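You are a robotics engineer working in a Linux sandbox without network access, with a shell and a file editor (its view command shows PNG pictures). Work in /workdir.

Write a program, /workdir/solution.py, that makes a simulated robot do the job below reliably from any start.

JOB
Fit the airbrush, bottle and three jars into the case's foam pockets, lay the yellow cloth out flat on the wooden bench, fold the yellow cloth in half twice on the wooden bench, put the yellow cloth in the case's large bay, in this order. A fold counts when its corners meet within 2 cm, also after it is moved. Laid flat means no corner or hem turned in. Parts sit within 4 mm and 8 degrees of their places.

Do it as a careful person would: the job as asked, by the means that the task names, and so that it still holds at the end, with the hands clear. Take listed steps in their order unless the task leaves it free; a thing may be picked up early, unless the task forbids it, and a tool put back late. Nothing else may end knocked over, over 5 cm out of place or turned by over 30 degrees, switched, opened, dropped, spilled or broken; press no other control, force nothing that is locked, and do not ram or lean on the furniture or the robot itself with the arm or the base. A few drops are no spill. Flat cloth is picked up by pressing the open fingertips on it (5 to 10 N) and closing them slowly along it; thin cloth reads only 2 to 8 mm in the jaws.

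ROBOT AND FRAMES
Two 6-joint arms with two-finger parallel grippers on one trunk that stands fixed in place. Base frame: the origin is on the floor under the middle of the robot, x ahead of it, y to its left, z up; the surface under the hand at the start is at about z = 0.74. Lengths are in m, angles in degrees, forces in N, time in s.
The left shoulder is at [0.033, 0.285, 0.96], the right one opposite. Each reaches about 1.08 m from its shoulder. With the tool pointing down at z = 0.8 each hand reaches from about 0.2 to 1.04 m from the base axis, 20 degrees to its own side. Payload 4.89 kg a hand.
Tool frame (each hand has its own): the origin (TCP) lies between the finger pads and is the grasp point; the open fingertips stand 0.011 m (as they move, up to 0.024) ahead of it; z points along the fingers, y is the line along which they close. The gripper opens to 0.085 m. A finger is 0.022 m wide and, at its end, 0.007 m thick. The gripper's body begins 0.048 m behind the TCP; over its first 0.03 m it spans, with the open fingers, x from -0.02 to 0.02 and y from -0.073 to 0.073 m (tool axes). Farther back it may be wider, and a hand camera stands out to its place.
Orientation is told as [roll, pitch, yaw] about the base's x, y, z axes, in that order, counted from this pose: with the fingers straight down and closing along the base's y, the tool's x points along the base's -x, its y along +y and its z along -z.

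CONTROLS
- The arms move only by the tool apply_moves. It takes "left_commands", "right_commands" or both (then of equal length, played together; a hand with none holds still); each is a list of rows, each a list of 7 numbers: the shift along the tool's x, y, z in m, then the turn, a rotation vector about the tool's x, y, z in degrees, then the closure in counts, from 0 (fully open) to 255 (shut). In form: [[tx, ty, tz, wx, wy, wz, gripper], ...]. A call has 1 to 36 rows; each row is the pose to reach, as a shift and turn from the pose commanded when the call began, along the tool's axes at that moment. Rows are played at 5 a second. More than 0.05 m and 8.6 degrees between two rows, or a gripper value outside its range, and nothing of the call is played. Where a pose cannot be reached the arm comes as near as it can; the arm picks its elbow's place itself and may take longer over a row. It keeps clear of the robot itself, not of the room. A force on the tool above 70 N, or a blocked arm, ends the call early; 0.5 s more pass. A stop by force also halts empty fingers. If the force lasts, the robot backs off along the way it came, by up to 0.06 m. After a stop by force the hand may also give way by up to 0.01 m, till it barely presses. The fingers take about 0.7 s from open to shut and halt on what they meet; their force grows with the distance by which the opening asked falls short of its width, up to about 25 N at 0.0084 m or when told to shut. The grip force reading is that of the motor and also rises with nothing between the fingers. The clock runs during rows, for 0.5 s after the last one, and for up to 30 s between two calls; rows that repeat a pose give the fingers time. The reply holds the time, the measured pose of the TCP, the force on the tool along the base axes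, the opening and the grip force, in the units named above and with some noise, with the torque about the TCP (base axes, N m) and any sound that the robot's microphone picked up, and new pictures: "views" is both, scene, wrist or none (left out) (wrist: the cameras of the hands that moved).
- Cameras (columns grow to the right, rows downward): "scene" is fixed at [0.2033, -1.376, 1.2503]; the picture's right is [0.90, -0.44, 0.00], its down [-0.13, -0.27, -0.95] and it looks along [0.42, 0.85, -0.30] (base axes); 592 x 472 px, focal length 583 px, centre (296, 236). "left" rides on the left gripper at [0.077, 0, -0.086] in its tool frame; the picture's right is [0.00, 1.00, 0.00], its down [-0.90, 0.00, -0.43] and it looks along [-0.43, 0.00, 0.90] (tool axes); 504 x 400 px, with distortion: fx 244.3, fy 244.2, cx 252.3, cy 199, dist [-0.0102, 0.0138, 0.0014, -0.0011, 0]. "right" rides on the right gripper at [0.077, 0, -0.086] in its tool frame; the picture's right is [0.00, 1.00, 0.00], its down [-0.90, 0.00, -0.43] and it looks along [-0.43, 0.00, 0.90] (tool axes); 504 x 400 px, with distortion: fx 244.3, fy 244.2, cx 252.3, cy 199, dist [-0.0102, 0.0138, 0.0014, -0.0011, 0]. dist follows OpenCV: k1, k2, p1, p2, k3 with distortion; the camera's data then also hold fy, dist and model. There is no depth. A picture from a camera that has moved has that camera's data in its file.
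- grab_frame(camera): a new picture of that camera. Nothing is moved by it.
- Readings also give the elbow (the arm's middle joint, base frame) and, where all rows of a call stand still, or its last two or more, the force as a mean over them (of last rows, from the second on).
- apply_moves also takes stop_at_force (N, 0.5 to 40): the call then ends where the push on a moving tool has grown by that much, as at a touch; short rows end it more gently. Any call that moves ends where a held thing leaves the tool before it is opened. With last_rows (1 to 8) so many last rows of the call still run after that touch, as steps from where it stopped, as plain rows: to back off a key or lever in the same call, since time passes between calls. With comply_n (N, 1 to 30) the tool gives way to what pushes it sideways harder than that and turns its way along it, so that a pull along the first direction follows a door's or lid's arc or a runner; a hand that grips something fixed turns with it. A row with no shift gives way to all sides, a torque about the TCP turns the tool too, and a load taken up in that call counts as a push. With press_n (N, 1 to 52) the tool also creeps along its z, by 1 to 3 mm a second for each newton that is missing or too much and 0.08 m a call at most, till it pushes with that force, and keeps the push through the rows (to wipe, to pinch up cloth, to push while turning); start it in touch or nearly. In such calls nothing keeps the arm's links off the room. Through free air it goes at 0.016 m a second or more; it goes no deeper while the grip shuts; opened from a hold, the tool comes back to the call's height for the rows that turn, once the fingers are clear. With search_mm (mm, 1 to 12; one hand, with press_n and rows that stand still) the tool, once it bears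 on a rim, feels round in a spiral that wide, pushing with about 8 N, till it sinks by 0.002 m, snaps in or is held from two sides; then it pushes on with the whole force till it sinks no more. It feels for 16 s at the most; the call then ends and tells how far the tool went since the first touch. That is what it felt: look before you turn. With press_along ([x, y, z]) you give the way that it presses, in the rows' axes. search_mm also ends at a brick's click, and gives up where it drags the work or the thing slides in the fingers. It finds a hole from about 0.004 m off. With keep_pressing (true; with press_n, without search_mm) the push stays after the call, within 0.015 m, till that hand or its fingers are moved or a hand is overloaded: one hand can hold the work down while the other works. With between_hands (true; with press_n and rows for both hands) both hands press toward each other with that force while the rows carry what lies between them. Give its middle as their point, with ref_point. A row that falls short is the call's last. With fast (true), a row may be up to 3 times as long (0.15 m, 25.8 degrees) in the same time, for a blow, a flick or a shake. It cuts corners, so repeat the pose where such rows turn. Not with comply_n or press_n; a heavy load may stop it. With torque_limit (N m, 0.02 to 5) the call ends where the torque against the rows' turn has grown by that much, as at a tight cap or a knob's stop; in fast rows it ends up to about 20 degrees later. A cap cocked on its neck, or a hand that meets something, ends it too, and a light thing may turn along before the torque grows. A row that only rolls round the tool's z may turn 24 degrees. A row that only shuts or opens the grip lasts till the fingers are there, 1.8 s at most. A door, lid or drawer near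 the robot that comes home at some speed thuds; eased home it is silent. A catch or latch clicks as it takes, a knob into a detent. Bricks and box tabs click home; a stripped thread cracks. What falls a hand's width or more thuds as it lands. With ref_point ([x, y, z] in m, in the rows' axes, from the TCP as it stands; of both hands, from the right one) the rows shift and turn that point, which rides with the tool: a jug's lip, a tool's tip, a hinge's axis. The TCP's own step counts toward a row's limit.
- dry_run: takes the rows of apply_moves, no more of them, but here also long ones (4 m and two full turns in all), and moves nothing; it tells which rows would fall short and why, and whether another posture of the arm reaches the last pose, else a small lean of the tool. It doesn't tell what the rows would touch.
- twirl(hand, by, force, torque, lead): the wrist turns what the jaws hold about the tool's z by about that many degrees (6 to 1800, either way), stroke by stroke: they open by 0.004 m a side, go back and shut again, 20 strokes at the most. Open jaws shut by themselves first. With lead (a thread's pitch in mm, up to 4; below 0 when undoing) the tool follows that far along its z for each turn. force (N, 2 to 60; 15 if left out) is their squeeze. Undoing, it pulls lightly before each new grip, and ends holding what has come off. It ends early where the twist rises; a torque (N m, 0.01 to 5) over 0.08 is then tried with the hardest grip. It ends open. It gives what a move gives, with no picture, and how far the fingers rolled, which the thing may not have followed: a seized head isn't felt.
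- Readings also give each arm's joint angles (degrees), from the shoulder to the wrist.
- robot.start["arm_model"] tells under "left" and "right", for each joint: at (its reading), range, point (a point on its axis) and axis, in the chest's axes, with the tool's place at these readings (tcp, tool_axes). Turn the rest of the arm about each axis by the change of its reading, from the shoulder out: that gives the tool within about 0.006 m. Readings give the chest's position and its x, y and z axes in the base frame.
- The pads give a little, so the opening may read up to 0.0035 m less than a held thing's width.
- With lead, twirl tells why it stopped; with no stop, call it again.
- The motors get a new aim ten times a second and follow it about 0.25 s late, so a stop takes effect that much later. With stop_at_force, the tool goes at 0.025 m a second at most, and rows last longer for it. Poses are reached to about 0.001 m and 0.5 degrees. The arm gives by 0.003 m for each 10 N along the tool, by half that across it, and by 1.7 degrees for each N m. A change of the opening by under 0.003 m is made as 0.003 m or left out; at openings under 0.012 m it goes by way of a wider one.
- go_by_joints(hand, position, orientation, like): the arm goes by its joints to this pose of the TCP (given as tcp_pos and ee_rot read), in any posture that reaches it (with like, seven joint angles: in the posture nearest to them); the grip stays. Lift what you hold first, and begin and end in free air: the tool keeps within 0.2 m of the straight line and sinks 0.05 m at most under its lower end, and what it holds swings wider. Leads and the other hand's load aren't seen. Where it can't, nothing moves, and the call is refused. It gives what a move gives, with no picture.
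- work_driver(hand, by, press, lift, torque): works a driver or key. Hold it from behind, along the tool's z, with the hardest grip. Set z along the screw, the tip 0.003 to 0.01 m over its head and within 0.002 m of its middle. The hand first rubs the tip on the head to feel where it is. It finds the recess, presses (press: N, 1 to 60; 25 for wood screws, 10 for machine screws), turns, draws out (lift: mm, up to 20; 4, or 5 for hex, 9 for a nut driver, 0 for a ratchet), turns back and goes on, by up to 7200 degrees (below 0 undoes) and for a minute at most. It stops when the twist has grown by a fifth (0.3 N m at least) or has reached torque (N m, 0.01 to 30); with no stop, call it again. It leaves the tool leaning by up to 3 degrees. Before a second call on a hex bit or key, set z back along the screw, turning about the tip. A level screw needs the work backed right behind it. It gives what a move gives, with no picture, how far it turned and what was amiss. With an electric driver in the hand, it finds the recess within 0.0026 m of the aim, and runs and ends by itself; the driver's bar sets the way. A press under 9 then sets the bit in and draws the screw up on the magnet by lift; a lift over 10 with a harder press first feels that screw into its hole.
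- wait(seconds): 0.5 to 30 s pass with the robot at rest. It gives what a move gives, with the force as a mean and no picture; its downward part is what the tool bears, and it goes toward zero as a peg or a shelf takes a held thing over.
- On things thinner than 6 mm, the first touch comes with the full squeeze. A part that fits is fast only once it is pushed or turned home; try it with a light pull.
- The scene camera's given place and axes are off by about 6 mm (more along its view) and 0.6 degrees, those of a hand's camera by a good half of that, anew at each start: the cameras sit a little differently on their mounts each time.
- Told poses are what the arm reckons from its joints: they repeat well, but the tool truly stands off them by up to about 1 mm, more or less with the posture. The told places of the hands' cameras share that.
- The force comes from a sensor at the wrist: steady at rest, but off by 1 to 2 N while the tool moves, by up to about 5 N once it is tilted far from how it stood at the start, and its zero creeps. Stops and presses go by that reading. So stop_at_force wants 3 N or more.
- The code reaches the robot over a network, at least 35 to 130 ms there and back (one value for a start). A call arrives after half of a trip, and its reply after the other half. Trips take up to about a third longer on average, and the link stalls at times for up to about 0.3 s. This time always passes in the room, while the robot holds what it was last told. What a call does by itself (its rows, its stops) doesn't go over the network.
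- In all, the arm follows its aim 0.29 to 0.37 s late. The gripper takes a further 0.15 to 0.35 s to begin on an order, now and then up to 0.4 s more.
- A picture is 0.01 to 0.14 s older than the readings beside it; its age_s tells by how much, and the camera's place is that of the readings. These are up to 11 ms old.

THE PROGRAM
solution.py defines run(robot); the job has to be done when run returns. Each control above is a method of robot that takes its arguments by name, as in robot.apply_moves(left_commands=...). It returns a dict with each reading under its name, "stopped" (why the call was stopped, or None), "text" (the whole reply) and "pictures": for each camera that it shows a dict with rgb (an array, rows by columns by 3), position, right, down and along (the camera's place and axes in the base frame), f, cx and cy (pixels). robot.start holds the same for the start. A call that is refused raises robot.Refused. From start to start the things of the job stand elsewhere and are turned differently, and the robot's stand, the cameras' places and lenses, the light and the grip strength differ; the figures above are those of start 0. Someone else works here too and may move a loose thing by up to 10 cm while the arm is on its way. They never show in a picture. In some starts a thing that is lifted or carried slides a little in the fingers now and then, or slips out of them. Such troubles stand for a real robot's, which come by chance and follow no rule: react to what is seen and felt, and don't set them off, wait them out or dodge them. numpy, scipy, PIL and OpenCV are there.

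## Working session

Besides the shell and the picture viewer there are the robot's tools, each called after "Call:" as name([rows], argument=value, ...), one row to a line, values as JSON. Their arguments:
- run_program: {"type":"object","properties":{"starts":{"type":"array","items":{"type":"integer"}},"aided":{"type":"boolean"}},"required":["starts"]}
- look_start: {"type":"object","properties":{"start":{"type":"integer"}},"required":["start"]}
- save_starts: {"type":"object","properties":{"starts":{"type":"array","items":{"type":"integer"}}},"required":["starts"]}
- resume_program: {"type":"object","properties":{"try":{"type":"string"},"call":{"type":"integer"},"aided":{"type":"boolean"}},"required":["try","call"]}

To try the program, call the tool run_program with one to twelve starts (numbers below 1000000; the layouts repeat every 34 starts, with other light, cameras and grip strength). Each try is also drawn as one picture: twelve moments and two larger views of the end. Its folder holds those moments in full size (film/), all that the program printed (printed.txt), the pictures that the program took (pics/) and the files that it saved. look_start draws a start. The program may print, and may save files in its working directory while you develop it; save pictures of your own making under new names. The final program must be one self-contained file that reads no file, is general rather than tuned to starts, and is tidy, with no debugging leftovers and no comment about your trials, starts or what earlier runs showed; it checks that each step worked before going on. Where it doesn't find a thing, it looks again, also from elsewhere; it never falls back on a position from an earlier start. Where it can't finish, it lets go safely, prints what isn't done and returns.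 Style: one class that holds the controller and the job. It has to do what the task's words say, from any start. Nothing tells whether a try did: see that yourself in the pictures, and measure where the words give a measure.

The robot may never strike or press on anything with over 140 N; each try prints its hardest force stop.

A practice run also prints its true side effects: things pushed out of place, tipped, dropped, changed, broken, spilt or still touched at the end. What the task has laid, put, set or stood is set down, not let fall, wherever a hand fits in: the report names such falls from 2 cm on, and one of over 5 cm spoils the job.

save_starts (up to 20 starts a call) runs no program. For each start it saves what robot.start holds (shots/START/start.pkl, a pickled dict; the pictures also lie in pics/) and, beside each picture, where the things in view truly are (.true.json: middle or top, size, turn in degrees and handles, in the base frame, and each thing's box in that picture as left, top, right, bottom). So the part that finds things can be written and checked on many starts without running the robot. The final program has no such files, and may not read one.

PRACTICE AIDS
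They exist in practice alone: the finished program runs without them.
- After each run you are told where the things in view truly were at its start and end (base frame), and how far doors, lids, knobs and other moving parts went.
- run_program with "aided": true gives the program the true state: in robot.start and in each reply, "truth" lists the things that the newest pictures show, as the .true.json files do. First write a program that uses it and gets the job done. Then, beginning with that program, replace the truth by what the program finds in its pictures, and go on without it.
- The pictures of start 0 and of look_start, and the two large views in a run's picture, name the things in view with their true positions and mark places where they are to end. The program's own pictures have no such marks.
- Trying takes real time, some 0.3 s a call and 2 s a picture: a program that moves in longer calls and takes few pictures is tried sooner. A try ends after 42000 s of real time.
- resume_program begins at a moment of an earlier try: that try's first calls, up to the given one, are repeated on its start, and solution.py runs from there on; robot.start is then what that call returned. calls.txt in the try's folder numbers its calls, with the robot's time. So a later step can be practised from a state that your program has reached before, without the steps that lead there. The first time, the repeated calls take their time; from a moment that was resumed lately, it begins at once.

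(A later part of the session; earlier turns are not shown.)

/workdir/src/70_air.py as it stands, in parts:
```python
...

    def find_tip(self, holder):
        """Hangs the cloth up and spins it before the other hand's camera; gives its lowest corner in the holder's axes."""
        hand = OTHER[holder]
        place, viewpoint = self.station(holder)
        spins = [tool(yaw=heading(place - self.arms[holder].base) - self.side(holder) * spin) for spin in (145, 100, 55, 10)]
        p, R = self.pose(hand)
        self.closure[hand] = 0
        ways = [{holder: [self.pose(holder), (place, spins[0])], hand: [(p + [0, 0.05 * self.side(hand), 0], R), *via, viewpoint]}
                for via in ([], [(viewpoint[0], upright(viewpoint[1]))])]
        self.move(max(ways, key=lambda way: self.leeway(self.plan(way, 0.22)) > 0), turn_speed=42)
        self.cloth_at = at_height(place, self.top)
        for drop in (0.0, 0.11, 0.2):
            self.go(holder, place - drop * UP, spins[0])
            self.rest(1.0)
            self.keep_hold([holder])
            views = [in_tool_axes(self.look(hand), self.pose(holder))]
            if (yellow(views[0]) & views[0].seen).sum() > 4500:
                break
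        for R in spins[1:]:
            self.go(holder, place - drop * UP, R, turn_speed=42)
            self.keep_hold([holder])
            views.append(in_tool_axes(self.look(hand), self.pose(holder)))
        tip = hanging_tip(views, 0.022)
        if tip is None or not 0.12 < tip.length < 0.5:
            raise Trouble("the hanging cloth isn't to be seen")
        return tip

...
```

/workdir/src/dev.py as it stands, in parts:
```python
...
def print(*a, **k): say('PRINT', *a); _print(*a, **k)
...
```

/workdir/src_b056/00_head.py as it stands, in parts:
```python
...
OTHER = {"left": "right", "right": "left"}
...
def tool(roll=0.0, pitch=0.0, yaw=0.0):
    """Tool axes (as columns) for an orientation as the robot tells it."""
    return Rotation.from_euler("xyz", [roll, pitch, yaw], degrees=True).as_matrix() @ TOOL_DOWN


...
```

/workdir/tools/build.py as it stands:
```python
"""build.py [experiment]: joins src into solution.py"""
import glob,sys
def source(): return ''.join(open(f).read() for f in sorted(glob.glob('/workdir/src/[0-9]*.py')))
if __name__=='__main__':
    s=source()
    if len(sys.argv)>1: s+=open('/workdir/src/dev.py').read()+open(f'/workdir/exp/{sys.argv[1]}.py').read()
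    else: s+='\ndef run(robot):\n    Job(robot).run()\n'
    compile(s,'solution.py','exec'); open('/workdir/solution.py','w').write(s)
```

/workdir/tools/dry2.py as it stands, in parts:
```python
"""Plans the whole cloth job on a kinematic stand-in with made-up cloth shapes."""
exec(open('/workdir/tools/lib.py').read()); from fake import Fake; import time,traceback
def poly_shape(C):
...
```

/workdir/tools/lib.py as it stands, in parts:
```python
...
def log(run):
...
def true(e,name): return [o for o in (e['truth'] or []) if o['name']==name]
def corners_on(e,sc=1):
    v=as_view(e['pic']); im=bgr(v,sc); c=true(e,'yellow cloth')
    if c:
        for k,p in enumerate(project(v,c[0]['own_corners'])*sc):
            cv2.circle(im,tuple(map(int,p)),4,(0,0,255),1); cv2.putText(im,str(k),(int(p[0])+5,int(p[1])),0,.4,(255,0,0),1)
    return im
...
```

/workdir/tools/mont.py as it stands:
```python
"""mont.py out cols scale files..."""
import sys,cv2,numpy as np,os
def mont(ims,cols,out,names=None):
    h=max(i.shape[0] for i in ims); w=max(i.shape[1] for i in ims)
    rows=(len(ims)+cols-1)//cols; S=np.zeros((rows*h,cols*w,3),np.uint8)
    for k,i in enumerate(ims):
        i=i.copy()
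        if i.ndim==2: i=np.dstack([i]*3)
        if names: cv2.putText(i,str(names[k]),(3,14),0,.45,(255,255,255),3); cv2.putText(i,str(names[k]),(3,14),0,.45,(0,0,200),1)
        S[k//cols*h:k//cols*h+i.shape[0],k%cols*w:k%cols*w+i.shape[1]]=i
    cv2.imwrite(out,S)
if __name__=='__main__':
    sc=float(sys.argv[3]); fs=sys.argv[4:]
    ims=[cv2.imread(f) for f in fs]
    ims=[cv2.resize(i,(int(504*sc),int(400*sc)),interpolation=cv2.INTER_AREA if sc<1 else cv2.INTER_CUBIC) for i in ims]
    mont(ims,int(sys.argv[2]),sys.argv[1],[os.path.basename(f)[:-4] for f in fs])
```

```bash
cd /workdir && cat src/30_motion.py && sed -n 1,200p src/40_look.py | grep -n "def see_cloth" -A32
```

```text
    # ------------------------------------------------------------------ motion

    def pose(self, hand):
        return np.array(self.reading[hand + "_tcp_pos"], float), tool(*self.reading[hand + "_ee_rot"])

    def opening(self, hand):
        return float(self.reading[hand + "_gripper_width"])

    def force(self, hand):
        return np.array(self.reading[hand + "_ft_force"], float)

    def between(self, hand, start, end):
        """The straight way from one pose to another, rolling the wrist the way that its range allows."""
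        (p0, R0), (p1, R1) = start, end
        local = R0.T @ R1
        axis = np.cross(UP, local[:, 2])
        swing = unit(axis) * np.degrees(np.arctan2(norm(axis), local[2, 2]))
        twist = heading((Rotation.from_rotvec(-swing, degrees=True).as_matrix() @ local)[:, 0])
        place = lambda t, roll: (p0 + t * (p1 - p0),
                                 R0 @ Rotation.from_rotvec(t * swing, degrees=True).as_matrix() @ turn(UP, t * roll))
        postures = [self.posture(hand, *place(t, twist)) for t in np.linspace(0, 1, 9)]
        rolls = np.array([q.joints[5] for q in postures if q is not None])
        if len(rolls) > 1:
            extra = (rolls[-1] - rolls[0]) - wrap(np.diff(rolls)).sum()
            twist += 360.0 * round(extra / 360.0) * self.arms[hand].sign[5]
        return (lambda t: place(t, twist)), norm(p1 - p0), norm(swing), abs(twist)

    def plan(self, targets, speed, turn_speed=38.0):
        """Poses, row by row, that take the hands through their waypoints together, easing in and out."""
        legs = {}
        for hand, points in targets.items():
            points = [self.pose(hand)] + list(points)
            legs[hand] = [self.between(hand, a, b) for a, b in zip(points, points[1:])]
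        count = max(len(leg) for leg in legs.values())
        lasts = [max(max(leg[k][1] / speed, np.hypot(leg[k][2], leg[k][3]) / turn_speed, 1e-4)
                     for leg in legs.values() if k < len(leg)) for k in range(count)]
        ends = np.concatenate([[0], np.cumsum(lasts)])
        steps = int(np.ceil(ends[-1] * 5))
        pace = np.array([0.5] + [1.0] * (steps - 1) + [0.5, 0.15]) if steps > 1 else np.array([0.8, 0.2])
        rows = {hand: [] for hand in targets}
        for moment in np.cumsum(pace) / pace.sum() * ends[-1]:
            k = int(min(np.searchsorted(ends, moment, side="right") - 1, count - 1))
            for hand, leg in legs.items():
                rows[hand].append(leg[k][0](min((moment - ends[k]) / lasts[k], 1.0)) if k < len(leg) else leg[-1][0](1.0))
        return rows

    def play(self, poses, closures=None, **options):
        """Plays rows of absolute poses; True where all of them were played."""
        total = len(next(iter(poses.values())))
        calls = int(np.ceil(total / 36))
        origin = {hand: self.pose(hand) for hand in poses}
        for chunk in np.array_split(np.arange(total), calls):
            commands = {}
            for hand, rows in poses.items():
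                p0, R0 = origin[hand]
                grips = (closures or {}).get(hand) or [self.closure[hand]] * total
                commands[hand + "_commands"] = [
                    [*map(float, R0.T @ (rows[k][0] - p0)),
                     *map(float, Rotation.from_matrix(R0.T @ rows[k][1]).as_rotvec(degrees=True)), int(grips[k])]
                    for k in chunk]
                origin[hand] = rows[chunk[-1]]
                self.closure[hand] = int(grips[chunk[-1]])
            reply = self.robot.apply_moves(**commands, **options)
            self.reading.update(reply)
            if reply["stopped"] or "out of reach" in reply["text"]:
                return False
        return True

    def play_pressing(self, poses, force, closures=None, **options):
        """Plays rows while pushing down with a force, counted from what the sensors read in free air."""
        drift = np.clip(np.mean([self.unladen[hand] for hand in poses]), -2.5, 6)
        return self.play(poses, closures, press_n=float(force + drift), **options)

    def move(self, targets, speed=0.22, opening=None, turn_speed=38.0, **options):
        """Takes each hand in targets through its list of poses; the jaws go to the opening on the way."""
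        if opening is not None:
            for hand in targets:
                self.closure[hand] = self.counts(opening)
        return self.play(self.plan(targets, speed, turn_speed), **options)

    def through(self, steps, **options):
        """Takes the hands through steps, each of which has a pose for every one of them."""
        return self.move(per_hand(steps), **options)

    def hurry(self, targets, **options):
        """A brisk move, for empty hands in free air."""
        return self.move(targets, speed=0.38, turn_speed=70.0, fast=True, **options)

    def travel(self, goals, brisk=False, **options):
        """Takes the hands to their goals by the first of a few ways that keeps clear of everything."""
        raised = lambda pose, z: (at_height(pose[0], max(pose[0][2], self.top + z)), pose[1])
        ways = [[{hand: [goal] for hand, goal in goals.items()}]]
        for z in (0.18, 0.3):
            ways.append([{hand: [raised(self.pose(hand), z), raised(goal, z), goal] for hand, goal in goals.items()}])
        ways.append([{hand: [raised(self.pose(hand), 0.18), self.park(hand), raised(goal, 0.18), goal]
                      for hand, goal in goals.items()}])
        best = None
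        for way in ways:
            least = self.leeway(self.plan(way[0], 0.22))
            if best is None or least > best[0] + 0.003:
                best = (least, way[0])
            if least > 0.012:
                break
        return self.hurry(best[1], **options) if brisk else self.move(best[1], **options)

    def park(self, hand):
        x, y, yaw = {"left": (0.42, 0.42, -45), "right": (0.4, -0.56, 20)}[hand]
        return np.array([x, y, self.top + 0.28]), tool(yaw=yaw)

    @staticmethod
    def side(hand):
        return 1 if hand == "left" else -1

    def idle(self):
        return [hand for hand in HANDS if hand != self.holding]

    def others_parked(self, poses):
        """The poses, and the parking place for an idle hand that has none."""
        return {**{hand: self.park(hand) for hand in self.idle()}, **poses}

    def come(self, poses, opening):
        """Brings empty hands to their poses from above."""
        self.rise(self.idle())
        self.closure.update({hand: self.counts(opening) for hand in poses})
        over = {hand: (at_height(p, max(p[2], self.top + CLEAR_HEIGHT)), R) for hand, (p, R) in poses.items()}
        self.travel(self.others_parked(over), brisk=True)
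        if any(over[hand][0][2] > poses[hand][0][2] + 0.001 for hand in poses):
            self.move({hand: [pose] for hand, pose in poses.items()}, speed=0.09)
        self.unladen.update({hand: self.force(hand)[2] for hand, (_, R) in poses.items() if R[2, 2] < -0.98})

    def rise(self, hands):
        """Takes hands straight up, till they are clear of all that is on the bench."""
        low = [hand for hand in hands if self.pose(hand)[0][2] < self.top + CLEAR_HEIGHT - 0.005]
        if low:
            self.move({hand: [(at_height(self.pose(hand)[0], self.top + CLEAR_HEIGHT), self.pose(hand)[1])] for hand in low}, speed=0.15)

    def go(self, hand, p=None, R=None, **options):
        here, axes = self.pose(hand)
        return self.move({hand: [(here if p is None else np.asarray(p, float), axes if R is None else R)]}, **options)

    def shift(self, hands, by, **options):
        return self.move({hand: [(self.pose(hand)[0] + by, self.pose(hand)[1])] for hand in hands}, **options)

    @staticmethod
    def counts(opening):
        return int(round(np.clip(255 * (1 - opening / FULL_OPENING), 0, 255)))

    def jaws(self, hands, opening, rows=1, **options):
        """Takes the jaws to an opening, over so many rows."""
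        closures = {hand: [round(c) for c in np.linspace(self.closure[hand], self.counts(opening), rows + 1)[1:]]
                    for hand in hands}
        return self.play({hand: [self.pose(hand)] * rows for hand in hands}, closures, **options)

    def put_down(self):
        """Sets down whatever the hands hold, where they are, and takes them clear."""
        self.rest()
        hands = [hand for hand in HANDS if self.closure[hand] == 255 and self.opening(hand) > HOLDS_CLOTH]
        down_to = lambda z: {hand: [(at_height(self.pose(hand)[0], min(self.pose(hand)[0][2], self.top + z)), self.pose(hand)[1])] for hand in hands}
        if hands:
            self.move(down_to(0.17), speed=0.12)
            self.move(down_to(FINGER_REACH + 0.004), speed=0.025, stop_at_force=5)
            self.jaws(hands, max(map(self.opening, hands)) + 0.025, rows=3)
        self.holding = None
        self.rise(HANDS)

    def rest(self, seconds=0.5):
        self.reading.update(self.robot.wait(seconds=seconds))

96:    def see_cloth(self, height=0.41, looks=3):
97-        """The cloth's outline, from as many views as it takes to show all of it."""
98-        views, sides = [], []
99-        for _ in range(looks):
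100-            hand, (pose,) = self.over(self.cloth_at, self.top + height, (-0.01,), sides)
101-            self.come({hand: pose}, FULL_OPENING)
102-            views.append(self.look(hand))
103-            sides.append(pose[1][:, 0])
104-            shape = cloth_shape(views, self.ground(self.cloth_at, -0.004) + 0.002, self.cloth_at)
105-            if shape is None or shape.sure.mean() < 0.1:
106-                self.cloth_at = None
107-                raise Trouble("the cloth isn't where it was")
108-            self.cloth_at = at_height(shape.middle, self.top)
109-            if shape.sure.all():
110-                break
111-        return shape
112-
```

```bash
cd /workdir && for s in 104 106 107 109 110 115 122; do echo "== $s"; grep -E "^(TRUE seen|FEEL [24]|STOW|APEX|PINCH scoop)" runs/056_start$s/dev.txt | awk '/FEEL|STOW|APEX|scoop/ || /\[\[/' | sed -E 's/TRUE seen open [A-Za-z0-9.]+ sides.*spread/T/' | cut -c1-170; done
```

```text
== 104
FEEL 2 True [2.3, 0.1, 1.7] [[-6,-5,14],[-8,-27,9]]
FEEL 2 True [2.5, 0.2, 1.8] [[1,-1,12],[-2,-23,3]]
PINCH scoop True [('l', [442.0, 47.0])] out -178 w=4.4
T 32 [[6, -12, 9], [0, -12, 13], [-14, 13, 7], [8, 12, 12]]
== 106
FEEL 2 True [2.5, -0.2, 2.5] [[3,2,2],[3,-5,1]]
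FEEL 2 True [2.5, 0.0, 2.5] [[-2,-1,1],[-7,-2,15]]
PINCH scoop True [('l', [455.0, 69.0])] out -179 w=7.1
T 17 [[-8, 0, 13], [4, -4, 1], [4, 2, 3], [-1, 0, 5]]
FEEL 4 True [4.8, -0.1, 4.4] [[2,-1,3],[-3,-3,5],[2,-7,1],[-10,-3,13]]
T 16 [[-6, 3, 11], [4, -5, 1], [4, 1, 3], [-1, 0, 5]]
STOW True (['left'], 'way 91 out -4')
PINCH scoop True [('l', [707.0, 101.0])] out 91 w=7.7
T 18 [[6, 5, 12], [-6, 0, 5], [-6, -6, 5], [6, 2, 5]]
APEX (['right'], array([-35. , -10.5]))
T 18 [[7, 5, 12], [-8, 0, 6], [-5, -6, 5], [5, 2, 5]]
FEEL 4 True [] [[-8,-2,1],[-11,-1,8],[1,-12,1],[-5,-15,2]]
T 18 [[7, 5, 12], [-8, 0, 6], [-5, -6, 5], [5, 2, 5]]
== 107
FEEL 2 True [3.2, 0.6, 3.0] [[-2,2,1],[2,2,3]]
FEEL 2 True [3.4, 0.7, 3.1] [[3,-2,1],[-5,-4,4]]
PINCH scoop True [('l', [783.0, 90.0])] out -3 w=4.8
T 6 [[0, 2, 3], [1, 0, 1], [-2, 0, 6], [2, -2, 4]]
FEEL 4 True [5.5, 0.5, 5.5] [[-1,0,1],[2,1,3],[0,3,6],[-3,-1,4]]
T 7 [[0, 2, 3], [0, -2, 1], [-2, 2, 6], [2, -3, 4]]
STOW True (['right'], 'way 87 out 25')
PINCH scoop True [('r', [528.0, 132.0])] out 87 w=7.7
T 20 [[1, 2, 10], [2, -1, 5], [-5, -1, 24], [3, 1, 13]]
APEX (['right'], array([-40., -12.]))
T 13 [[6, 2, 5], [-6, 1, 5], [-5, -3, 10], [6, 0, 7]]
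FEEL 4 False [5.1, 2.4, 4.9, 5.0, 4.9] [[1,-1,1],[0,-3,3],[-11,2,1],[-11,-2,6]]
T 14 [[3, 1, 5], [-10, 1, 5], [3, -2, 9], [3, -1, 7]]
FEEL 4 True [] [[-1,-3,1],[-2,-4,3],[-2,-5,5],[-13,2,1]]
T 14 [[3, 1, 5], [-10, 1, 5], [3, -2, 9], [3, -1, 7]]
== 109
FEEL 2 True [3.1, 0.5, 2.9] [[-1,-1,2],[-5,2,3]]
FEEL 2 True [3.1, 0.4, 2.6] [[3,-3,3],[-2,-5,1]]
PINCH scoop True [('l', [774.0, 63.0])] out -1 w=4.4
T 12 [[-4, -5, 1], [2, 2, 9], [2, 4, 4], [-1, 0, 1]]
FEEL 4 False [5.1, 3.8, 5.2, 5.4, 5.2] [[-2,-1,1],[0,-4,9],[2,-4,4],[-7,2,1]]
T 23 [[-3, -11, 1], [1, 11, 8], [1, 6, 3], [1, -6, 1]]
FEEL 4 True [4.7, 0.4, 3.9, 4.5] [[1,-1,8],[-4,-1,3],[-16,-2,1],[-21,2,1]]
T 31 [[0, -16, 1], [0, 15, 2], [-2, 10, 1], [2, -10, 1]]
T 31 [[0, -16, 1], [0, 15, 2], [-2, 10, 1], [2, -10, 1]]
== 110
FEEL 2 True [3.2, 0.5, 3.1] [[-2,2,3],[-3,-12,1]]
FEEL 2 True [3.1, 0.4, 2.8] [[0,2,1],[2,-12,4]]
PINCH scoop True [('l', [435.0, 37.0])] out -178 w=4.4
T 21 [[2, 0, 6], [5, 6, 4], [5, -8, 1], [-13, 2, 6]]
FEEL 4 False [5.4, 4.7, 5.2, 5.2, 5.2] [[-2,1,4],[-6,-5,6],[-3,-14,1],[-20,-3,6]]
T 19 [[-2, 6, 4], [-2, 2, 2], [-3, -13, 1], [6, 4, 1]]
FEEL 4 False [5.3, 2.7, 4.9, 4.9, 5.3] [[-2,-1,1],[-10,1,4],[-10,-3,2],[-11,-18,1]]
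T 23 [[-2, 7, 3], [-2, 0, 2], [-2, -14, 1], [6, 8, 2]]
FEEL 2 True [3.1, 0.5, 3.0] [[-4,-4,16],[-4,4,1]]
FEEL 2 True [3.1, 0.7, 2.9] [[1,-1,3],[2,-4,4]]
PINCH scoop True [('l', [439.0, 42.0])] out 180 w=6.4
T 10 [[-3, -4, 9], [3, -1, 3], [0, 3, 3], [0, 1, 1]]
FEEL 4 True [5.3, 0.5, 5.5] [[-2,-4,3],[0,-7,1],[2,-7,3],[-6,-10,9]]
T 8 [[-3, 1, 8], [3, -1, 3], [0, 0, 3], [0, -1, 1]]
STOW True (['left'], 'way 90 out 10')
PINCH scoop True [('l', [696.0, 71.0])] out 90 w=8.5
T 11 [[2, 4, 13], [0, -4, 6], [0, -1, 5], [-4, 0, 5]]
APEX (['right'], array([-22. ,  -6.6]))
T 14 [[0, 6, 9], [3, -2, 6], [3, 0, 5], [-6, -6, 5]]
FEEL 4 False [4.8, 4.7, 5.1, 5.2, 4.4] [[4,-4,2],[-6,-3,1],[5,-6,1],[4,-13,5]]
T 23 [[8, 8, 5], [3, -2, 5], [0, 0, 5], [-11, -6, 5]]
FEEL 4 True [] [[-1,-7,1],[-3,-9,1],[7,-14,1],[-15,-7,1]]
T 23 [[8, 8, 5], [3, -2, 5], [0, 0, 5], [-11, -6, 5]]
== 115
FEEL 2 True [2.4, -0.2, 2.3] [[0,-3,1],[-6,0,2]]
FEEL 2 True [2.4, -0.3, 2.1] [[-1,0,1],[0,3,2]]
PINCH scoop True [('l', [470.0, 72.0])] out 180 w=8.1
T 16 [[5, 2, 3], [3, 1, 1], [-7, -2, 12], [0, -1, 13]]
FEEL 4 True [4.3, -0.2, 4.1] [[-1,1,3],[-2,-1,1],[-4,-4,13],[-5,-11,12]]
T 16 [[5, 2, 3], [2, 1, 1], [-7, -2, 12], [0, -1, 12]]
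STOW True (['right'], 'way 89 out -107')
PINCH scoop True [('r', [716.0, 91.0])] out 89 w=8.1
T 17 [[-2, 6, 7], [5, 4, 5], [2, -6, 18], [-6, -4, 14]]
APEX (['right'], array([-40., -12.]))
T 16 [[-1, 0, 5], [-3, 8, 5], [7, -4, 10], [-2, -4, 10]]
FEEL 4 True [4.4, -0.5, 3.8] [[2,-1,6],[-2,-2,1],[-1,-10,6],[-11,2,1]]
T 16 [[-2, 0, 5], [-2, 8, 5], [6, -4, 9], [-2, -4, 9]]
== 122
FEEL 2 True [2.6, -0.2, 2.2] [[-4,2,2],[0,-6,1]]
FEEL 2 True [2.7, -0.2, 2.3] [[0,-3,1],[1,5,2]]
PINCH scoop True [('l', [772.0, 41.0])] out 0 w=7.2
T 9 [[1, 4, 2], [0, 3, 5], [-3, -3, 7], [2, -4, 1]]
FEEL 4 True [4.8, -0.1, 3.9] [[-1,1,5],[-2,2,2],[2,-4,7],[-3,-6,1]]
T 9 [[1, 3, 2], [0, 2, 5], [-4, -2, 8], [2, -4, 1]]
STOW True (['right'], 'way 90 out 13')
PINCH scoop True [('r', [522.0, 61.0])] out 90 w=8.7
T 20 [[-4, 1, 7], [4, 2, 11], [1, 4, 21], [-2, -7, 5]]
APEX (['right'], array([-22. ,  -6.6]))
T 16 [[-2, 3, 7], [3, 2, 11], [1, 2, 19], [-2, -6, 5]]
```

```bash
cd /workdir && cat tools/lib.py && cat > tools/hang.py <<'EOF'
"""true corners in the holder's axes at every find_tip"""
exec(open('/workdir/tools/lib.py').read())
for a in sys.argv[1:]:
    r,s,lo,hi=a.split(':'); L=log(f'{r}_start{s}'); last=-9
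    for k in range(int(lo),min(int(hi),len(L))):
        e=L[k]
        if e['tag'].startswith('find_tip') and (k+1==len(L) or not L[k+1]['tag'].startswith('find_tip') or L[k+1]['cam']!=e['cam'] or L[k+1]['call']-e['call']>3):
            c=true(e,'yellow cloth')
            if not c: continue
            h=OTHER[e['cam']]; p=np.array(e['reading'][h+'_tcp_pos']); R=tool(*e['reading'][h+'_ee_rot']); C=(np.array(c[0]['own_corners'])-p)@R
            print(s,k,h[0],'w %.1f'%(1000*e['reading'][h+'_gripper_width']),str((1000*C[np.argsort(-C[:,2])]).round().astype(int).tolist()).replace(' ',''))
EOF
timeout 200 python3 tools/hang.py 056:102:83:150 056:104:125:165 056:113:112:152 056:123:106:141 056:117:152:166 056:110:110:121 056:109:148:170
```

```text
import pickle,json,sys,glob,os
sys.path.insert(0,'/workdir/tools')
from mont import mont
import build
exec(build.source())
class Pic(dict):
    def __missing__(s,k):
        if k!='rgb': raise KeyError(k)
        return np.ascontiguousarray(cv2.imread(s['file'])[...,::-1])
def log(run):
    d=f'/workdir/runs/{run}'
    if os.path.exists(d+'/log.pkl'): return woods(pickle.load(open(d+'/log.pkl','rb')))
    f=open(d+'/log2.pkl','rb'); L=[]
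    try:
        while 1: L.append(pickle.load(f))
    except EOFError: pass
    files=sorted((x for x in glob.glob(d+'/pics/*.png') if not os.path.basename(x).startswith('000_')),key=lambda x:int(os.path.basename(x).split('_')[0]))
    if not glob.glob(d+'/pics/000_*'): files=files[len(files)-len(L):]
    for e,x in zip(L,files): e['pic']=Pic(e['pic'],file=x); assert e['cam'] in os.path.basename(x)
    L=L[:len(files)]
    W={e['cam']:e['wood'] for e in L if e['wood'] is not None}
    for e in L:
        if e['wood'] is None: e['wood']=W.get(e['cam'])
    return L
def bgr(v,sc=1):
    im=np.ascontiguousarray(v.rgb[...,::-1]); return im if sc==1 else cv2.resize(im,None,fx=sc,fy=sc,interpolation=cv2.INTER_AREA if sc<1 else cv2.INTER_CUBIC)
def true(e,name): return [o for o in (e['truth'] or []) if o['name']==name]
def corners_on(e,sc=1):
    v=as_view(e['pic']); im=bgr(v,sc); c=true(e,'yellow cloth')
    if c:
        for k,p in enumerate(project(v,c[0]['own_corners'])*sc):
            cv2.circle(im,tuple(map(int,p)),4,(0,0,255),1); cv2.putText(im,str(k),(int(p[0])+5,int(p[1])),0,.4,(255,0,0),1)
    return im
def topview(e,mid,half=.22,res=.001,z=.742,mark=True):
    v=as_view(e['pic']); n=int(2*half/res); u=(np.arange(n)-n/2)*res
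    P=np.stack(np.broadcast_arrays(mid[0]-u[:,None],mid[1]-u[None,:],z),-1); px=project(v,P).astype(np.float32)
    im=cv2.remap(bgr(v),px[...,0],px[...,1],cv2.INTER_CUBIC); c=true(e,'yellow cloth')
    if c and mark:
        for k,p in enumerate(c[0]['own_corners']):
            q=(int(n/2-(p[1]-mid[1])/res),int(n/2-(p[0]-mid[0])/res)); cv2.circle(im,q,3,(0,0,255),1); cv2.putText(im,f'{k}:{round((p[2]-.74)*1000)}',(q[0]+4,q[1]-3),0,.35,(255,0,0),1)
    return im
def cloth_top(e,half=.22,res=.0012): return topview(e,true(e,'yellow cloth')[0]['centre'],half,res)
def rect(v,mid,yaw,hx,hy,res,z):
    """top view in a frame: x right, y up"""
    x=np.arange(-hx,hx,res); y=np.arange(hy,-hy,-res); X,Y=np.meshgrid(x,y)
    P=at_height(mid,z)+X[...,None]*toward(yaw)+Y[...,None]*toward(yaw+90); px=project(v,P).astype(np.float32)
    return cv2.remap(bgr(v),px[...,0],px[...,1],cv2.INTER_CUBIC)
def gamma(im,g=.6): return (255*(im/255.)**g).astype(np.uint8)

def rpose(r,h): return np.array(r[h+'_tcp_pos']),tool(*r[h+'_ee_rot'])
def mounts(s):
    f=f'/workdir/v/mount{s}.pkl'
    if not os.path.exists(f):
        st=pickle.load(open(f'/workdir/shots/{s}/start.pkl','rb')); M={'scene':np.zeros(6)}
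        for h in HANDS:
            v=in_tool_axes(as_view(st['pictures'][h]),rpose(st,h)); V=[v]
            if s<12: V+=[Record(**{**vars(v),'rgb':e['pic']['rgb']}) for e in log(f'009_start{s}') if e['cam']==h and e['tag']=='survey']
            M[h],q=mount_error(V); M[h+'q']=q
        pickle.dump(M,open(f,'wb'))
    return pickle.load(open(f,'rb'))
def things(s): return json.load(open(f'/workdir/shots/{s}/pics/000_scene.true.json'))['things']
def cview(e,s):
    v=add_colours(remounted(as_view(e['pic']),mounts(s%34)[e['cam']] if s<24 else np.zeros(6)),e['wood']); h=e['cam']
    if h!='scene':
        p,R=rpose(e['reading'],h); hide(v,[p+b@R.T for b in gripper_bodies(e['reading'][h+'_gripper_width'])])
    return v
def draw_part(im,v,part,col=(0,255,0),sc=1):
    for c,(P,W) in part_outline(part.kind,part.R.T@(v.origin-part.p)).items():
        for p in (project(v,part.p+P@part.R.T)+.5)*sc-.5: cv2.circle(im,tuple(np.round(np.clip(p,-9,3000)).astype(int).tolist()),0,col,-1)
_add=add_colours
def add_colours(v,wood=None): return _add(v,wood if wood is not None else wood_colour([v],.74))
def woods(L):
    W={}
    for h in HANDS+('scene',):
        V=[e for e in L if e['cam']==h and ('survey' in e['tag'] or 'calib' in e['tag'] or h=='scene')][:3] or [e for e in L if e['cam']==h and e['reading'][h+'_tcp_pos'][2]>1.0][:3]
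        if not V: continue
        vs=[as_view(e['pic']) for e in V]
        for v,e in zip(vs,V):
            if h!='scene': p,R=rpose(e['reading'],h); hide(v,[p+b@R.T for b in gripper_bodies(e['reading'][h+'_gripper_width'])])
        W[h]=wood_colour(vs,.74)
    for e in L: e['wood']=W.get(e['cam'])
    return L
def lview(e):
    v=add_colours(remounted(as_view(e['pic']),e.get('mount',np.zeros(6))),e['wood']); h=e['cam']
    if h!='scene':
        p,R=rpose(e['reading'],h); hide(v,[p+b@R.T for b in gripper_bodies(e['reading'][h+'_gripper_width'])])
    return v
def crop(im,c,w,h):
    im=cv2.copyMakeBorder(im,h,h,w,w,cv2.BORDER_CONSTANT); c=np.clip(np.round(c).astype(int),0,[im.shape[1]-2*w,im.shape[0]-2*h]); return im[c[1]+h//2:c[1]+h//2+h,c[0]+w//2:c[0]+w//2+w]
mm=lambda v:np.round(1000*np.asarray(v,float),1)
def true_part(kind,o):
    c=np.array(o['centre']); return Record(kind=kind,p=c-kind.length/2*UP,R=np.eye(3))
def full_view(e):
    v=remounted(as_view(e['pic']),e['mount']); r=e['reading']
    for h in HANDS:
        p,R=np.array(r[h+'_tcp_pos']),tool(*r[h+'_ee_rot']); hide(v,[p+b@R.T for b in gripper_bodies(r[h+'_gripper_width'])])
    return add_colours(v,e['wood'])
def job(s=0):
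    return Job(Record(start=pickle.load(open(f'/workdir/shots/{s}/start.pkl','rb'))))
102 88 r w 5.0 [[-60,25,335],[-35,21,327],[52,-10,119],[46,-11,115]]
102 92 l w 2.6 [[38,-8,238],[66,-5,229],[31,2,-4],[15,-13,-7]]
102 96 r w 2.6 [[-46,3,273],[-102,14,270],[-32,-16,113],[-32,-12,76]]
102 100 l w 2.3 [[33,-10,241],[58,9,226],[13,-14,6],[22,4,-41]]
102 104 r w 2.6 [[-92,24,281],[-63,11,279],[-23,-13,123],[-26,-12,85]]
102 108 l w 2.3 [[36,10,229],[46,22,229],[18,-15,-16],[31,3,-35]]
102 112 r w 3.3 [[-84,27,287],[-47,7,283],[-19,-21,107],[-25,-13,79]]
102 118 l w 4.3 [[62,25,255],[83,2,247],[37,-17,108],[29,-43,51]]
102 124 l w 4.3 [[-101,12,242],[-64,-2,232],[-48,-23,78],[-7,26,61]]
102 128 r w 3.3 [[49,-28,250],[68,-13,248],[23,-10,-20],[23,3,-29]]
102 132 l w 3.3 [[-46,9,285],[-104,15,269],[1,-30,107],[-16,2,80]]
102 136 r w 2.3 [[38,-19,249],[28,36,233],[22,-17,7],[19,-2,-28]]
102 140 l w 2.6 [[-32,-3,300],[-92,-8,284],[-15,-21,135],[-35,-8,87]]
102 144 r w 2.0 [[34,-44,254],[6,20,229],[22,-12,22],[15,-3,-29]]
102 148 l w 2.6 [[-24,-5,300],[-101,-30,279],[-10,-20,145],[-25,-1,90]]
104 130 r w 2.4 [[-3,-31,358],[-13,-19,340],[-13,15,165],[-30,-8,153]]
104 134 l w 2.7 [[3,-42,295],[-64,-65,283],[14,-16,35],[10,0,11]]
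104 138 r w 2.7 [[-57,4,291],[-44,-6,291],[-15,23,108],[7,35,91]]
104 142 l w 3.2 [[2,-23,288],[18,3,276],[18,-2,36],[19,1,26]]
104 146 r w 4.4 [[-34,-22,291],[-1,29,277],[-46,-14,127],[-11,-1,62]]
104 150 l w 2.7 [[6,-11,306],[43,40,264],[0,-4,50],[23,-1,14]]
104 154 r w 2.4 [[-67,10,289],[-21,-34,265],[-24,0,111],[-1,7,66]]
104 160 r w 4.8 [[-30,-10,233],[-77,24,222],[-42,-27,136],[-23,18,72]]
104 164 l w 1.2 [[-50,-5,409],[-4,-2,290],[-27,19,252],[13,0,3]]
113 117 l w 4.0 [[-49,58,295],[1,57,295],[25,11,28],[34,15,18]]
113 121 r w 2.7 [[-70,-11,295],[-77,28,279],[15,-15,109],[-9,-3,102]]
113 125 l w 6.5 [[20,33,285],[17,60,244],[23,-2,21],[14,3,-17]]
113 129 r w 2.7 [[-70,26,285],[-33,-17,272],[-2,7,103],[3,1,79]]
113 133 l w 4.0 [[16,19,303],[32,19,274],[1,-6,57],[25,0,7]]
113 137 r w 3.2 [[-68,9,331],[-23,-43,310],[10,25,109],[25,-14,84]]
113 141 l w 2.7 [[16,0,295],[20,-7,249],[-21,-11,55],[24,4,-6]]
113 147 l w 3.2 [[-20,-38,391],[56,35,279],[-13,3,239],[10,-30,28]]
113 151 r w 2.0 [[-74,-20,412],[-55,-36,292],[-24,-41,254],[20,0,15]]
123 111 l w 3.5 [[-29,13,299],[-22,42,294],[-34,11,39],[-23,10,23]]
123 115 r w 2.9 [[-58,42,284],[-71,-5,272],[2,-33,86],[3,-11,85]]
123 116 r w 2.9 [[-63,41,284],[-74,-7,272],[2,-11,87],[-1,-33,86]]
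123 120 r w 2.9 [[-53,46,283],[-70,-4,272],[1,-32,87],[0,-13,85]]
123 121 r w 2.9 [[-61,41,283],[-73,-10,272],[2,-12,86],[0,-34,86]]
123 125 r w 2.9 [[-53,46,283],[-70,-4,273],[0,-33,87],[0,-14,86]]
123 126 r w 2.9 [[-61,42,283],[-74,-9,271],[2,-12,86],[-2,-34,86]]
123 130 r w 2.9 [[-54,47,282],[-70,-4,272],[-1,-33,87],[0,-14,85]]
123 131 r w 2.9 [[-61,42,282],[-74,-9,271],[2,-13,86],[-2,-33,86]]
123 135 r w 2.9 [[-54,48,282],[-70,-4,272],[-1,-33,87],[0,-14,85]]
123 136 r w 2.9 [[-62,43,282],[-76,-8,271],[1,-12,86],[-2,-34,86]]
123 140 r w 2.9 [[-52,46,283],[-69,-5,272],[-1,-34,87],[0,-14,85]]
117 157 l w 3.6 [[23,14,326],[74,3,268],[27,14,47],[23,10,2]]
117 161 r w 2.4 [[-67,24,308],[-61,-7,273],[12,-34,145],[8,-8,77]]
117 165 l w 2.1 [[-67,18,414],[-25,12,297],[23,-49,243],[25,-3,-7]]
110 112 l w 3.9 [[-79,26,173],[-31,14,154],[-27,25,117],[-30,21,112]]
110 116 l w 3.9 [[-84,25,170],[-40,15,152],[-30,29,115],[-33,26,108]]
110 120 r w 2.1 [[10,50,399],[28,-5,269],[32,-8,245],[1,-4,-46]]
109 152 l w 4.0 [[-10,0,156],[-45,9,153],[7,-6,116],[9,-26,70]]
109 156 l w 4.0 [[-13,1,162],[-37,10,152],[9,-8,118],[14,-26,71]]
109 160 r w 4.0 [[-12,-41,247],[-8,8,223],[15,4,42],[11,1,8]]
109 164 l w 2.9 [[-61,-24,296],[-5,-35,270],[-30,38,135],[9,18,62]]
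109 168 r w 2.1 [[-76,12,387],[-13,14,303],[-7,-3,236],[9,-1,23]]
```

```bash
cd /workdir && cat tools/flaps.py; timeout 200 python3 tools/flaps.py 056 | cut -c1-1500
```

```text
"""flaps.py RUN..: per flat look, how far each own corner lies inside the best square (mm), with u/t for under/top"""
exec(open('/workdir/tools/lib.py').read())
SQ=np.array([(0,0),(1,0),(1,1),(0,1)])*.332
for d in sorted(sum((glob.glob(f'runs/{r}_start*') for r in sys.argv[1:]),[])):
    L=log(d[5:]); out=[]; 
    for k,e in enumerate(L):
        c=true(e,'yellow cloth')
        if e['tag']=='landed': out.append('|')
        if 'find_tip' in e['tag'] and (not out or out[-1]!='AIR'): out.append('AIR')
        if not c or not e['tag'].startswith('see_cloth') or c[0].get('lies_open',0)<.84: continue
        C=np.array(c[0]['own_corners']); best=None
        for m in (1,-1):
            S=SQ*[1,m]
            for i,j in ((0,1),(1,2),(2,3),(3,0),(0,2),(1,3)):
                a=np.radians(heading(C[j]-C[i])-heading(S[j]-S[i])); R=np.array([[np.cos(a),-np.sin(a)],[np.sin(a),np.cos(a)]])
                F=(S-(S[i]+S[j])/2)@R.T+(C[i,:2]+C[j,:2])/2; e_=np.linalg.norm(F-C[:,:2],axis=1); cost=np.minimum(e_,.02).sum()+.1*e_.sum()
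                if best is None or cost<best[0]: best=(cost,e_,m)
        out.append(''.join(f'{n}{"u" if C[n,2]<.7418 else "t"}{1000*x:.0f}' +',' for n,x in enumerate(best[1]) if x>.013)[:-1] or 'ok')
        if out[-2] in('|',) : out[-1]=('+' if best[2]>0 else '-')+out[-1]
    print(d[5:8],d.split('start')[1],' '.join(out)[:620])
056 102 AIR | -0t76,1t46 0t35,3t24 0u16,3t25 3t18 ok 3t13 3t13 AIR
056 104 AIR | +0t69,1t72 0t68,1u72 0t65,1u65 0t36,1u43 0t50,1u40 | +0t42,1u64 0t51,1u66 2u64,3u54 2u34,3u37 2u36,3u42 0t38,1t34 | +1u20,2u55 2u48,3u31 2u38 2u40 2u24 ok ok AIR | -0u127,3t51 0u55,1u80
056 106 AIR | | +1u32,2u16 ok ok ok
056 107 AIR | +2u145,3u21 | +1u26 ok 1u20 ok ok
056 109 AIR | +0u49,3t61 0u33,3t34 3u14 ok | +1t109,2u70 0u68,3t85 0u69,3t71 | +1t53,2u67 | +0u36,2u25 0u30,2u17 0u18,1t35 0t20,1t23 | +0u35,3u19 0t25 3u14 ok ok ok AIR | AIR
056 110 AIR | | -2t23,3u30 ok ok ok AIR | | -1t19 1t16 1t18 1t18 | -1t20 1t15 1t16 | -0t50,1t42 0t59,1t44 1t26 1t21 ok ok
056 113 AIR | | -0t168,1u48 0t166,1u35 0t166,1u35 | -0u28,1u53 1u45,2u36 1u37,2u30 1u32,2u25 1u32,2u30 | -1u47,2u31 1u26,3t16 1u27,3t15 1u25 1u26 1u24 | -0u25,1u56 1u29 1u23 AIR
056 115 AIR | | -2u29 2u29 ok ok ok
056 117 AIR | +2u44,3t67 2u45,3u70 2u34,3u35 2u38,3u40 | +2u33,3u52 0u36,1u33 0u44,1u34 0u33,1u32 2u32,3u37 | +1u40 1u40 1u37 1u37 1u38 | +0u42,1u52 2u51,3t49 0u38,1t53 2u32,3u38 0u34,1u31 0u38,1u40 | +0u35,1u34 0u35,1u33 0u33,1u38 2u37,3t32 0u33,1u32 AIR | -0u67,1t100 2t93,3t55 2t100,3t56 | -0t14,1u28 ok ok ok AIR | -2t111 2t42 3t24 ok ok ok
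056 119 AIR | -1u70,3u37 1u73,3t32 1u82 1u76 1u74 1u72 | -1u70,3t38 1u73 1u75 1u69 1u70 1u66 | -1u84,2t17 1u72 1u74 1u73 1u70 | -1u68,3u15 1u72 1u67 1u65 1u68 1u67 | -1u90,2t17 1u64,3u16 1u69 1u66 AIR | | -0u36,1u48,3t48 1u64,3t42 0u45,1u82 0u40,1u78 0u34,1u72 0u36,1u72 0u35,1u69 | -1u73 1u71 1u69 1u67 | -1u70 1u69 1u69 1u65 |
056 122 AIR | AIR | -0u89 0t72 0t74 0t76 | -ok ok AIR
056 123 AIR | | +0u24,1u40 1u35 1u28,2u26 ok ok ok | +0t13 ok ok AIR
```

```bash
cd /workdir && grep -E "^(TIP|PINCH|STRETCH|DRAG|SHAPE|SIDES|TOOKTIP)" runs/056_start119/dev.txt | head -22 | cut -c1-230; timeout 100 python3 tools/hang.py 056:119:83:100 056:119:141:152; cat tools/t_corner.py | head -20; cat tools/t_raw.py | head
```

```text
SHAPE 83 area 0.17 sure 1.00 size [107.3 184.5] ex 8.0 lack 20.2 blunt [19.2  3.   8.3 24.6] tips [(80, 17), (96, 8), (111, 3), (77, 8)]
PINCH bite True [('l', [628.0, 94.0], -10)] l c1 [-44.   2.  38.] w=8.3
TIP left len 0.138 miss 0.002 grip [ 77.  38. 116.] along -46 true [ 82.  55. 143.] l c1 [-47.  -4.  36.] w=7.5
TOOKTIP True [np.float64(7.3), np.float64(2.3)]
TIP left len 0.173 miss 0.002 grip [ 34.  10. 151.] along -64 true [ 32.   1. 178.] l c1 [-47. -10.  33.] w=6.8
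TOOKTIP True [np.float64(6.5), np.float64(2.3)]
TIP right len 0.450 miss 0.005 grip [-24.  19. 428.] along -51 true [-20.  14. 455.] r c2 [ -3.  -0. -13.] w=2.3
TOOKTIP True [np.float64(2.1), np.float64(2.3)]
STRETCH 0.408
DRAG open_out ['left', 'right'] end [0.8365 0.0875] out 0 swing 0 lean 0 gap 0.040
SHAPE 99 area 0.47 sure 0.98 size [285.  224.2] ex 76.0 lack 97.4 blunt [ 20.1   2.2   1.7 129. ] tips [(92, 3), (67, 15)]
SIDES [(130, 46)] try -109 
PINCH spread True [('l', [650.0, 113.0], 45)] l c3 [ 19. -10.  37.] w=2.3
STRETCH 0.298
DRAG spread ['left', 'right'] end [0.5115 0.15  ] out -180 swing -46 lean 22 gap 0.045
SHAPE 103 area 0.91 sure 1.00 size [312.5 321.9] ex 19.5 lack 25.8 blunt [ 9.   7.8 36.3  4.6] tips [(57, 8), (87, 3), (96, 3)]
SHAPE 104 area 0.92 sure 1.00 size [319.6 317.5] ex 17.5 lack 25.2 blunt [12.1  8.1 35.8  1.1] tips [(59, 8), (134, 2), (96, 3), (96, 4)]
SHAPE 105 area 0.95 sure 1.00 size [324.3 324.6] ex 10.9 lack 27.9 blunt [ 3.6  4.6  3.1 39. ] tips [(65, 7), (129, 3), (95, 3), (96, 3)]
SHAPE 106 area 0.98 sure 1.00 size [332.2 324.4] ex 7.5 lack 27.2 blunt [ 3.6  6.6  1.1 38.9] tips [(80, 3), (129, 2), (94, 3), (96, 4)]
SHAPE 107 area 0.99 sure 1.00 size [327.9 332. ] ex 4.0 lack 28.5 blunt [ 4.8  5.   2.5 40. ] tips [(79, 3), (131, 3), (99, 2), (96, 5)]
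SHAPE 108 area 1.00 sure 1.00 size [334.  329.6] ex 2.8 lack 27.8 blunt [ 4.9  3.3  1.9 39.3] tips [(81, 3), (128, 2), (96, 3), (96, 4)]
SIDES [(-178, 3), (92, 2), (-78, 28), (3, 72)] try -176 
119 85 l w 8.1 [[80,46,142],[62,-67,92],[41,-88,79],[-42,-1,38]]
119 89 l w 7.5 [[81,55,143],[54,-56,105],[21,-88,87],[-47,-4,36]]
119 90 l w 6.8 [[29,2,178],[79,2,153],[-1,-62,126],[-45,-9,34]]
119 94 l w 6.8 [[32,1,178],[77,0,154],[-4,-61,126],[-47,-10,33]]
119 98 r w 2.3 [[-20,14,455],[-26,6,308],[14,74,304],[-3,0,-13]]
119 146 l w 3.1 [[102,-9,409],[68,15,268],[-11,-51,265],[-29,-23,10]]
119 150 r w 2.3 [[15,42,400],[19,21,264],[-14,0,257],[36,-4,-2]]
"""t_corner.py RUN:START:CORNER:i,j : crops round one true corner"""
exec(open('/workdir/tools/lib.py').read())
H=int(os.environ.get('H',45)); N=int(os.environ.get('N',6)); S=int(os.environ.get('S',280)); ims=[]
for arg in sys.argv[1:]:
    run,st,n,ks=arg.split(':'); L=log(f'{run}_start{st}')
    for k in map(int,ks.split(',')):
        e=L[k]; v=as_view(e['pic']); c=true(e,'yellow cloth')
        if not c: continue
        C=np.array(c[0]['own_corners']); q=project(v,C[int(n)]); x,y=int(np.clip(q[0],H,v.rgb.shape[1]-H)),int(np.clip(q[1],H,v.rgb.shape[0]-H))
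        im=bgr(v)[y-H:y+H,x-H:x+H].astype(float); im=np.clip((im-np.percentile(im,2))*255/(np.percentile(im,99.5)-np.percentile(im,2)),0,255).astype(np.uint8)
        im=np.ascontiguousarray(cv2.resize(im,(S,S),interpolation=cv2.INTER_CUBIC))
        for m,p in enumerate((project(v,C)-[x-H,y-H]+.5)*S/2/H): cv2.circle(im,tuple(map(int,p)),2,[(0,0,255),(255,0,0),(0,160,0),(255,0,255)][m],-1)
        cv2.putText(im,f'{st}:{k} {e["tag"][:9]} z{1000*(C[int(n),2]-.74):.0f}',(2,12),0,.45,(0,0,255),1); ims.append(im)
ims+=[np.zeros_like(ims[0])]*(-len(ims)%N)
cv2.imwrite('/workdir/v/a.png',np.vstack([np.hstack(ims[k:k+N]) for k in range(0,len(ims),N)]))
"""t_raw.py RUN:START:i,j : raw pictures with true corners (env SC, N)"""
exec(open('/workdir/tools/lib.py').read())
SC=float(os.environ.get('SC',.6)); N=int(os.environ.get('N',6)); ims=[]
for arg in sys.argv[1:]:
    run,st,ks=arg.split(':'); L=log(f'{run}_start{st}')
    for k in map(int,ks.split(',')):
        im=cv2.resize(corners_on(L[k],1),(int(504*SC),int(400*SC)),interpolation=cv2.INTER_AREA); cv2.putText(im,f'{st}:{k} {L[k]["tag"][:9]}',(2,12),0,.45,(0,0,255),1); ims.append(im)
ims+=[np.zeros_like(ims[0])]*(-len(ims)%N)
cv2.imwrite('/workdir/v/a.png',np.vstack([np.hstack(ims[k:k+N]) for k in range(0,len(ims),N)]))
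```

```bash
cd /workdir && timeout 250 python3 tools/flaps.py 045 025 | cut -c1-520
```

```text
025 21 
025 35 
025 36 
025 39 
025 41 
025 42 
025 43 
025 44 
025 47 
025 48 
025 50 
025 56 
045 69 AIR | -2u94,3u28 2u93,3u49 | -0u38,1u23 0u24,3t15 0u18 ok
045 71 AIR | | +2t50,3t33 2t42,3t40 0t39,3t47 3t32 2u24,3t37 0t24,3t25 | +2u16 2u20 2u20 2u17 ok ok
045 74 AIR | | +1t124,2u15 1t123,2u14 | +3u31 ok AIR | -0t14,3t27 1t14 ok | -ok ok ok
045 76 AIR | | +1t26 1t15,3t14 ok ok | +1t40 1u58,2u18 ok | +3t25 1t13 ok | +1t52,2u23 0t14,1t15 ok AIR | | -2t35,3u43 2u20 ok
045 77 AIR | +0t108 | +ok ok ok | +0t15,3t26 ok ok
045 78 AIR | | +1u14 ok ok
045 80 AIR | | +ok AIR | +0u119,3t29 | +ok ok AIR | | -0u37,1u48 0u25,1u41 0t15 1u17 ok ok
045 82 AIR | | +3u67 3u74 3u67 3u69 3u70 | +ok ok ok
045 84 AIR | | +ok ok ok
045 86 AIR | | -1u19,2u25 1u19,2u25 ok
045 89 AIR | +0t20,3u46 0t72,1u36 | +0t29,3u35 0t39,3u23 0t21 0t18 | +2u36,3u24 2u37,3u24 2u32 2u35,3u19 3u14 | +0t25,3u38 3u30 3u35 | +2u47,3u57 2u42,3u45 2u49,3u41 2u36,3u44 | +2u47,3t59 2u59,3u66 | +2u54,3u39 | +2u90,3t26 2u90,3t26 1t39,2u50 2u76,3t33 | +1t30,2u48 1t30,2u48 | +2u28,3u21 2u27 | +2t23,3t41 | +2t21,3u38 |
045 91 AIR | -0u20,1u52 1u68 1u62 1u62 | -ok ok ok ok AIR | +2u37,3u33 2u27,3u39 2u65,3u37 | +3u16 ok
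```

```bash
cd /workdir && rm -f v/a.png; timeout 100 python3 tools/t_corner.py 056:119:1:101,102,103,106,108,110,111,112,116,119,120,124 && echo ok
```

```text
ok
```

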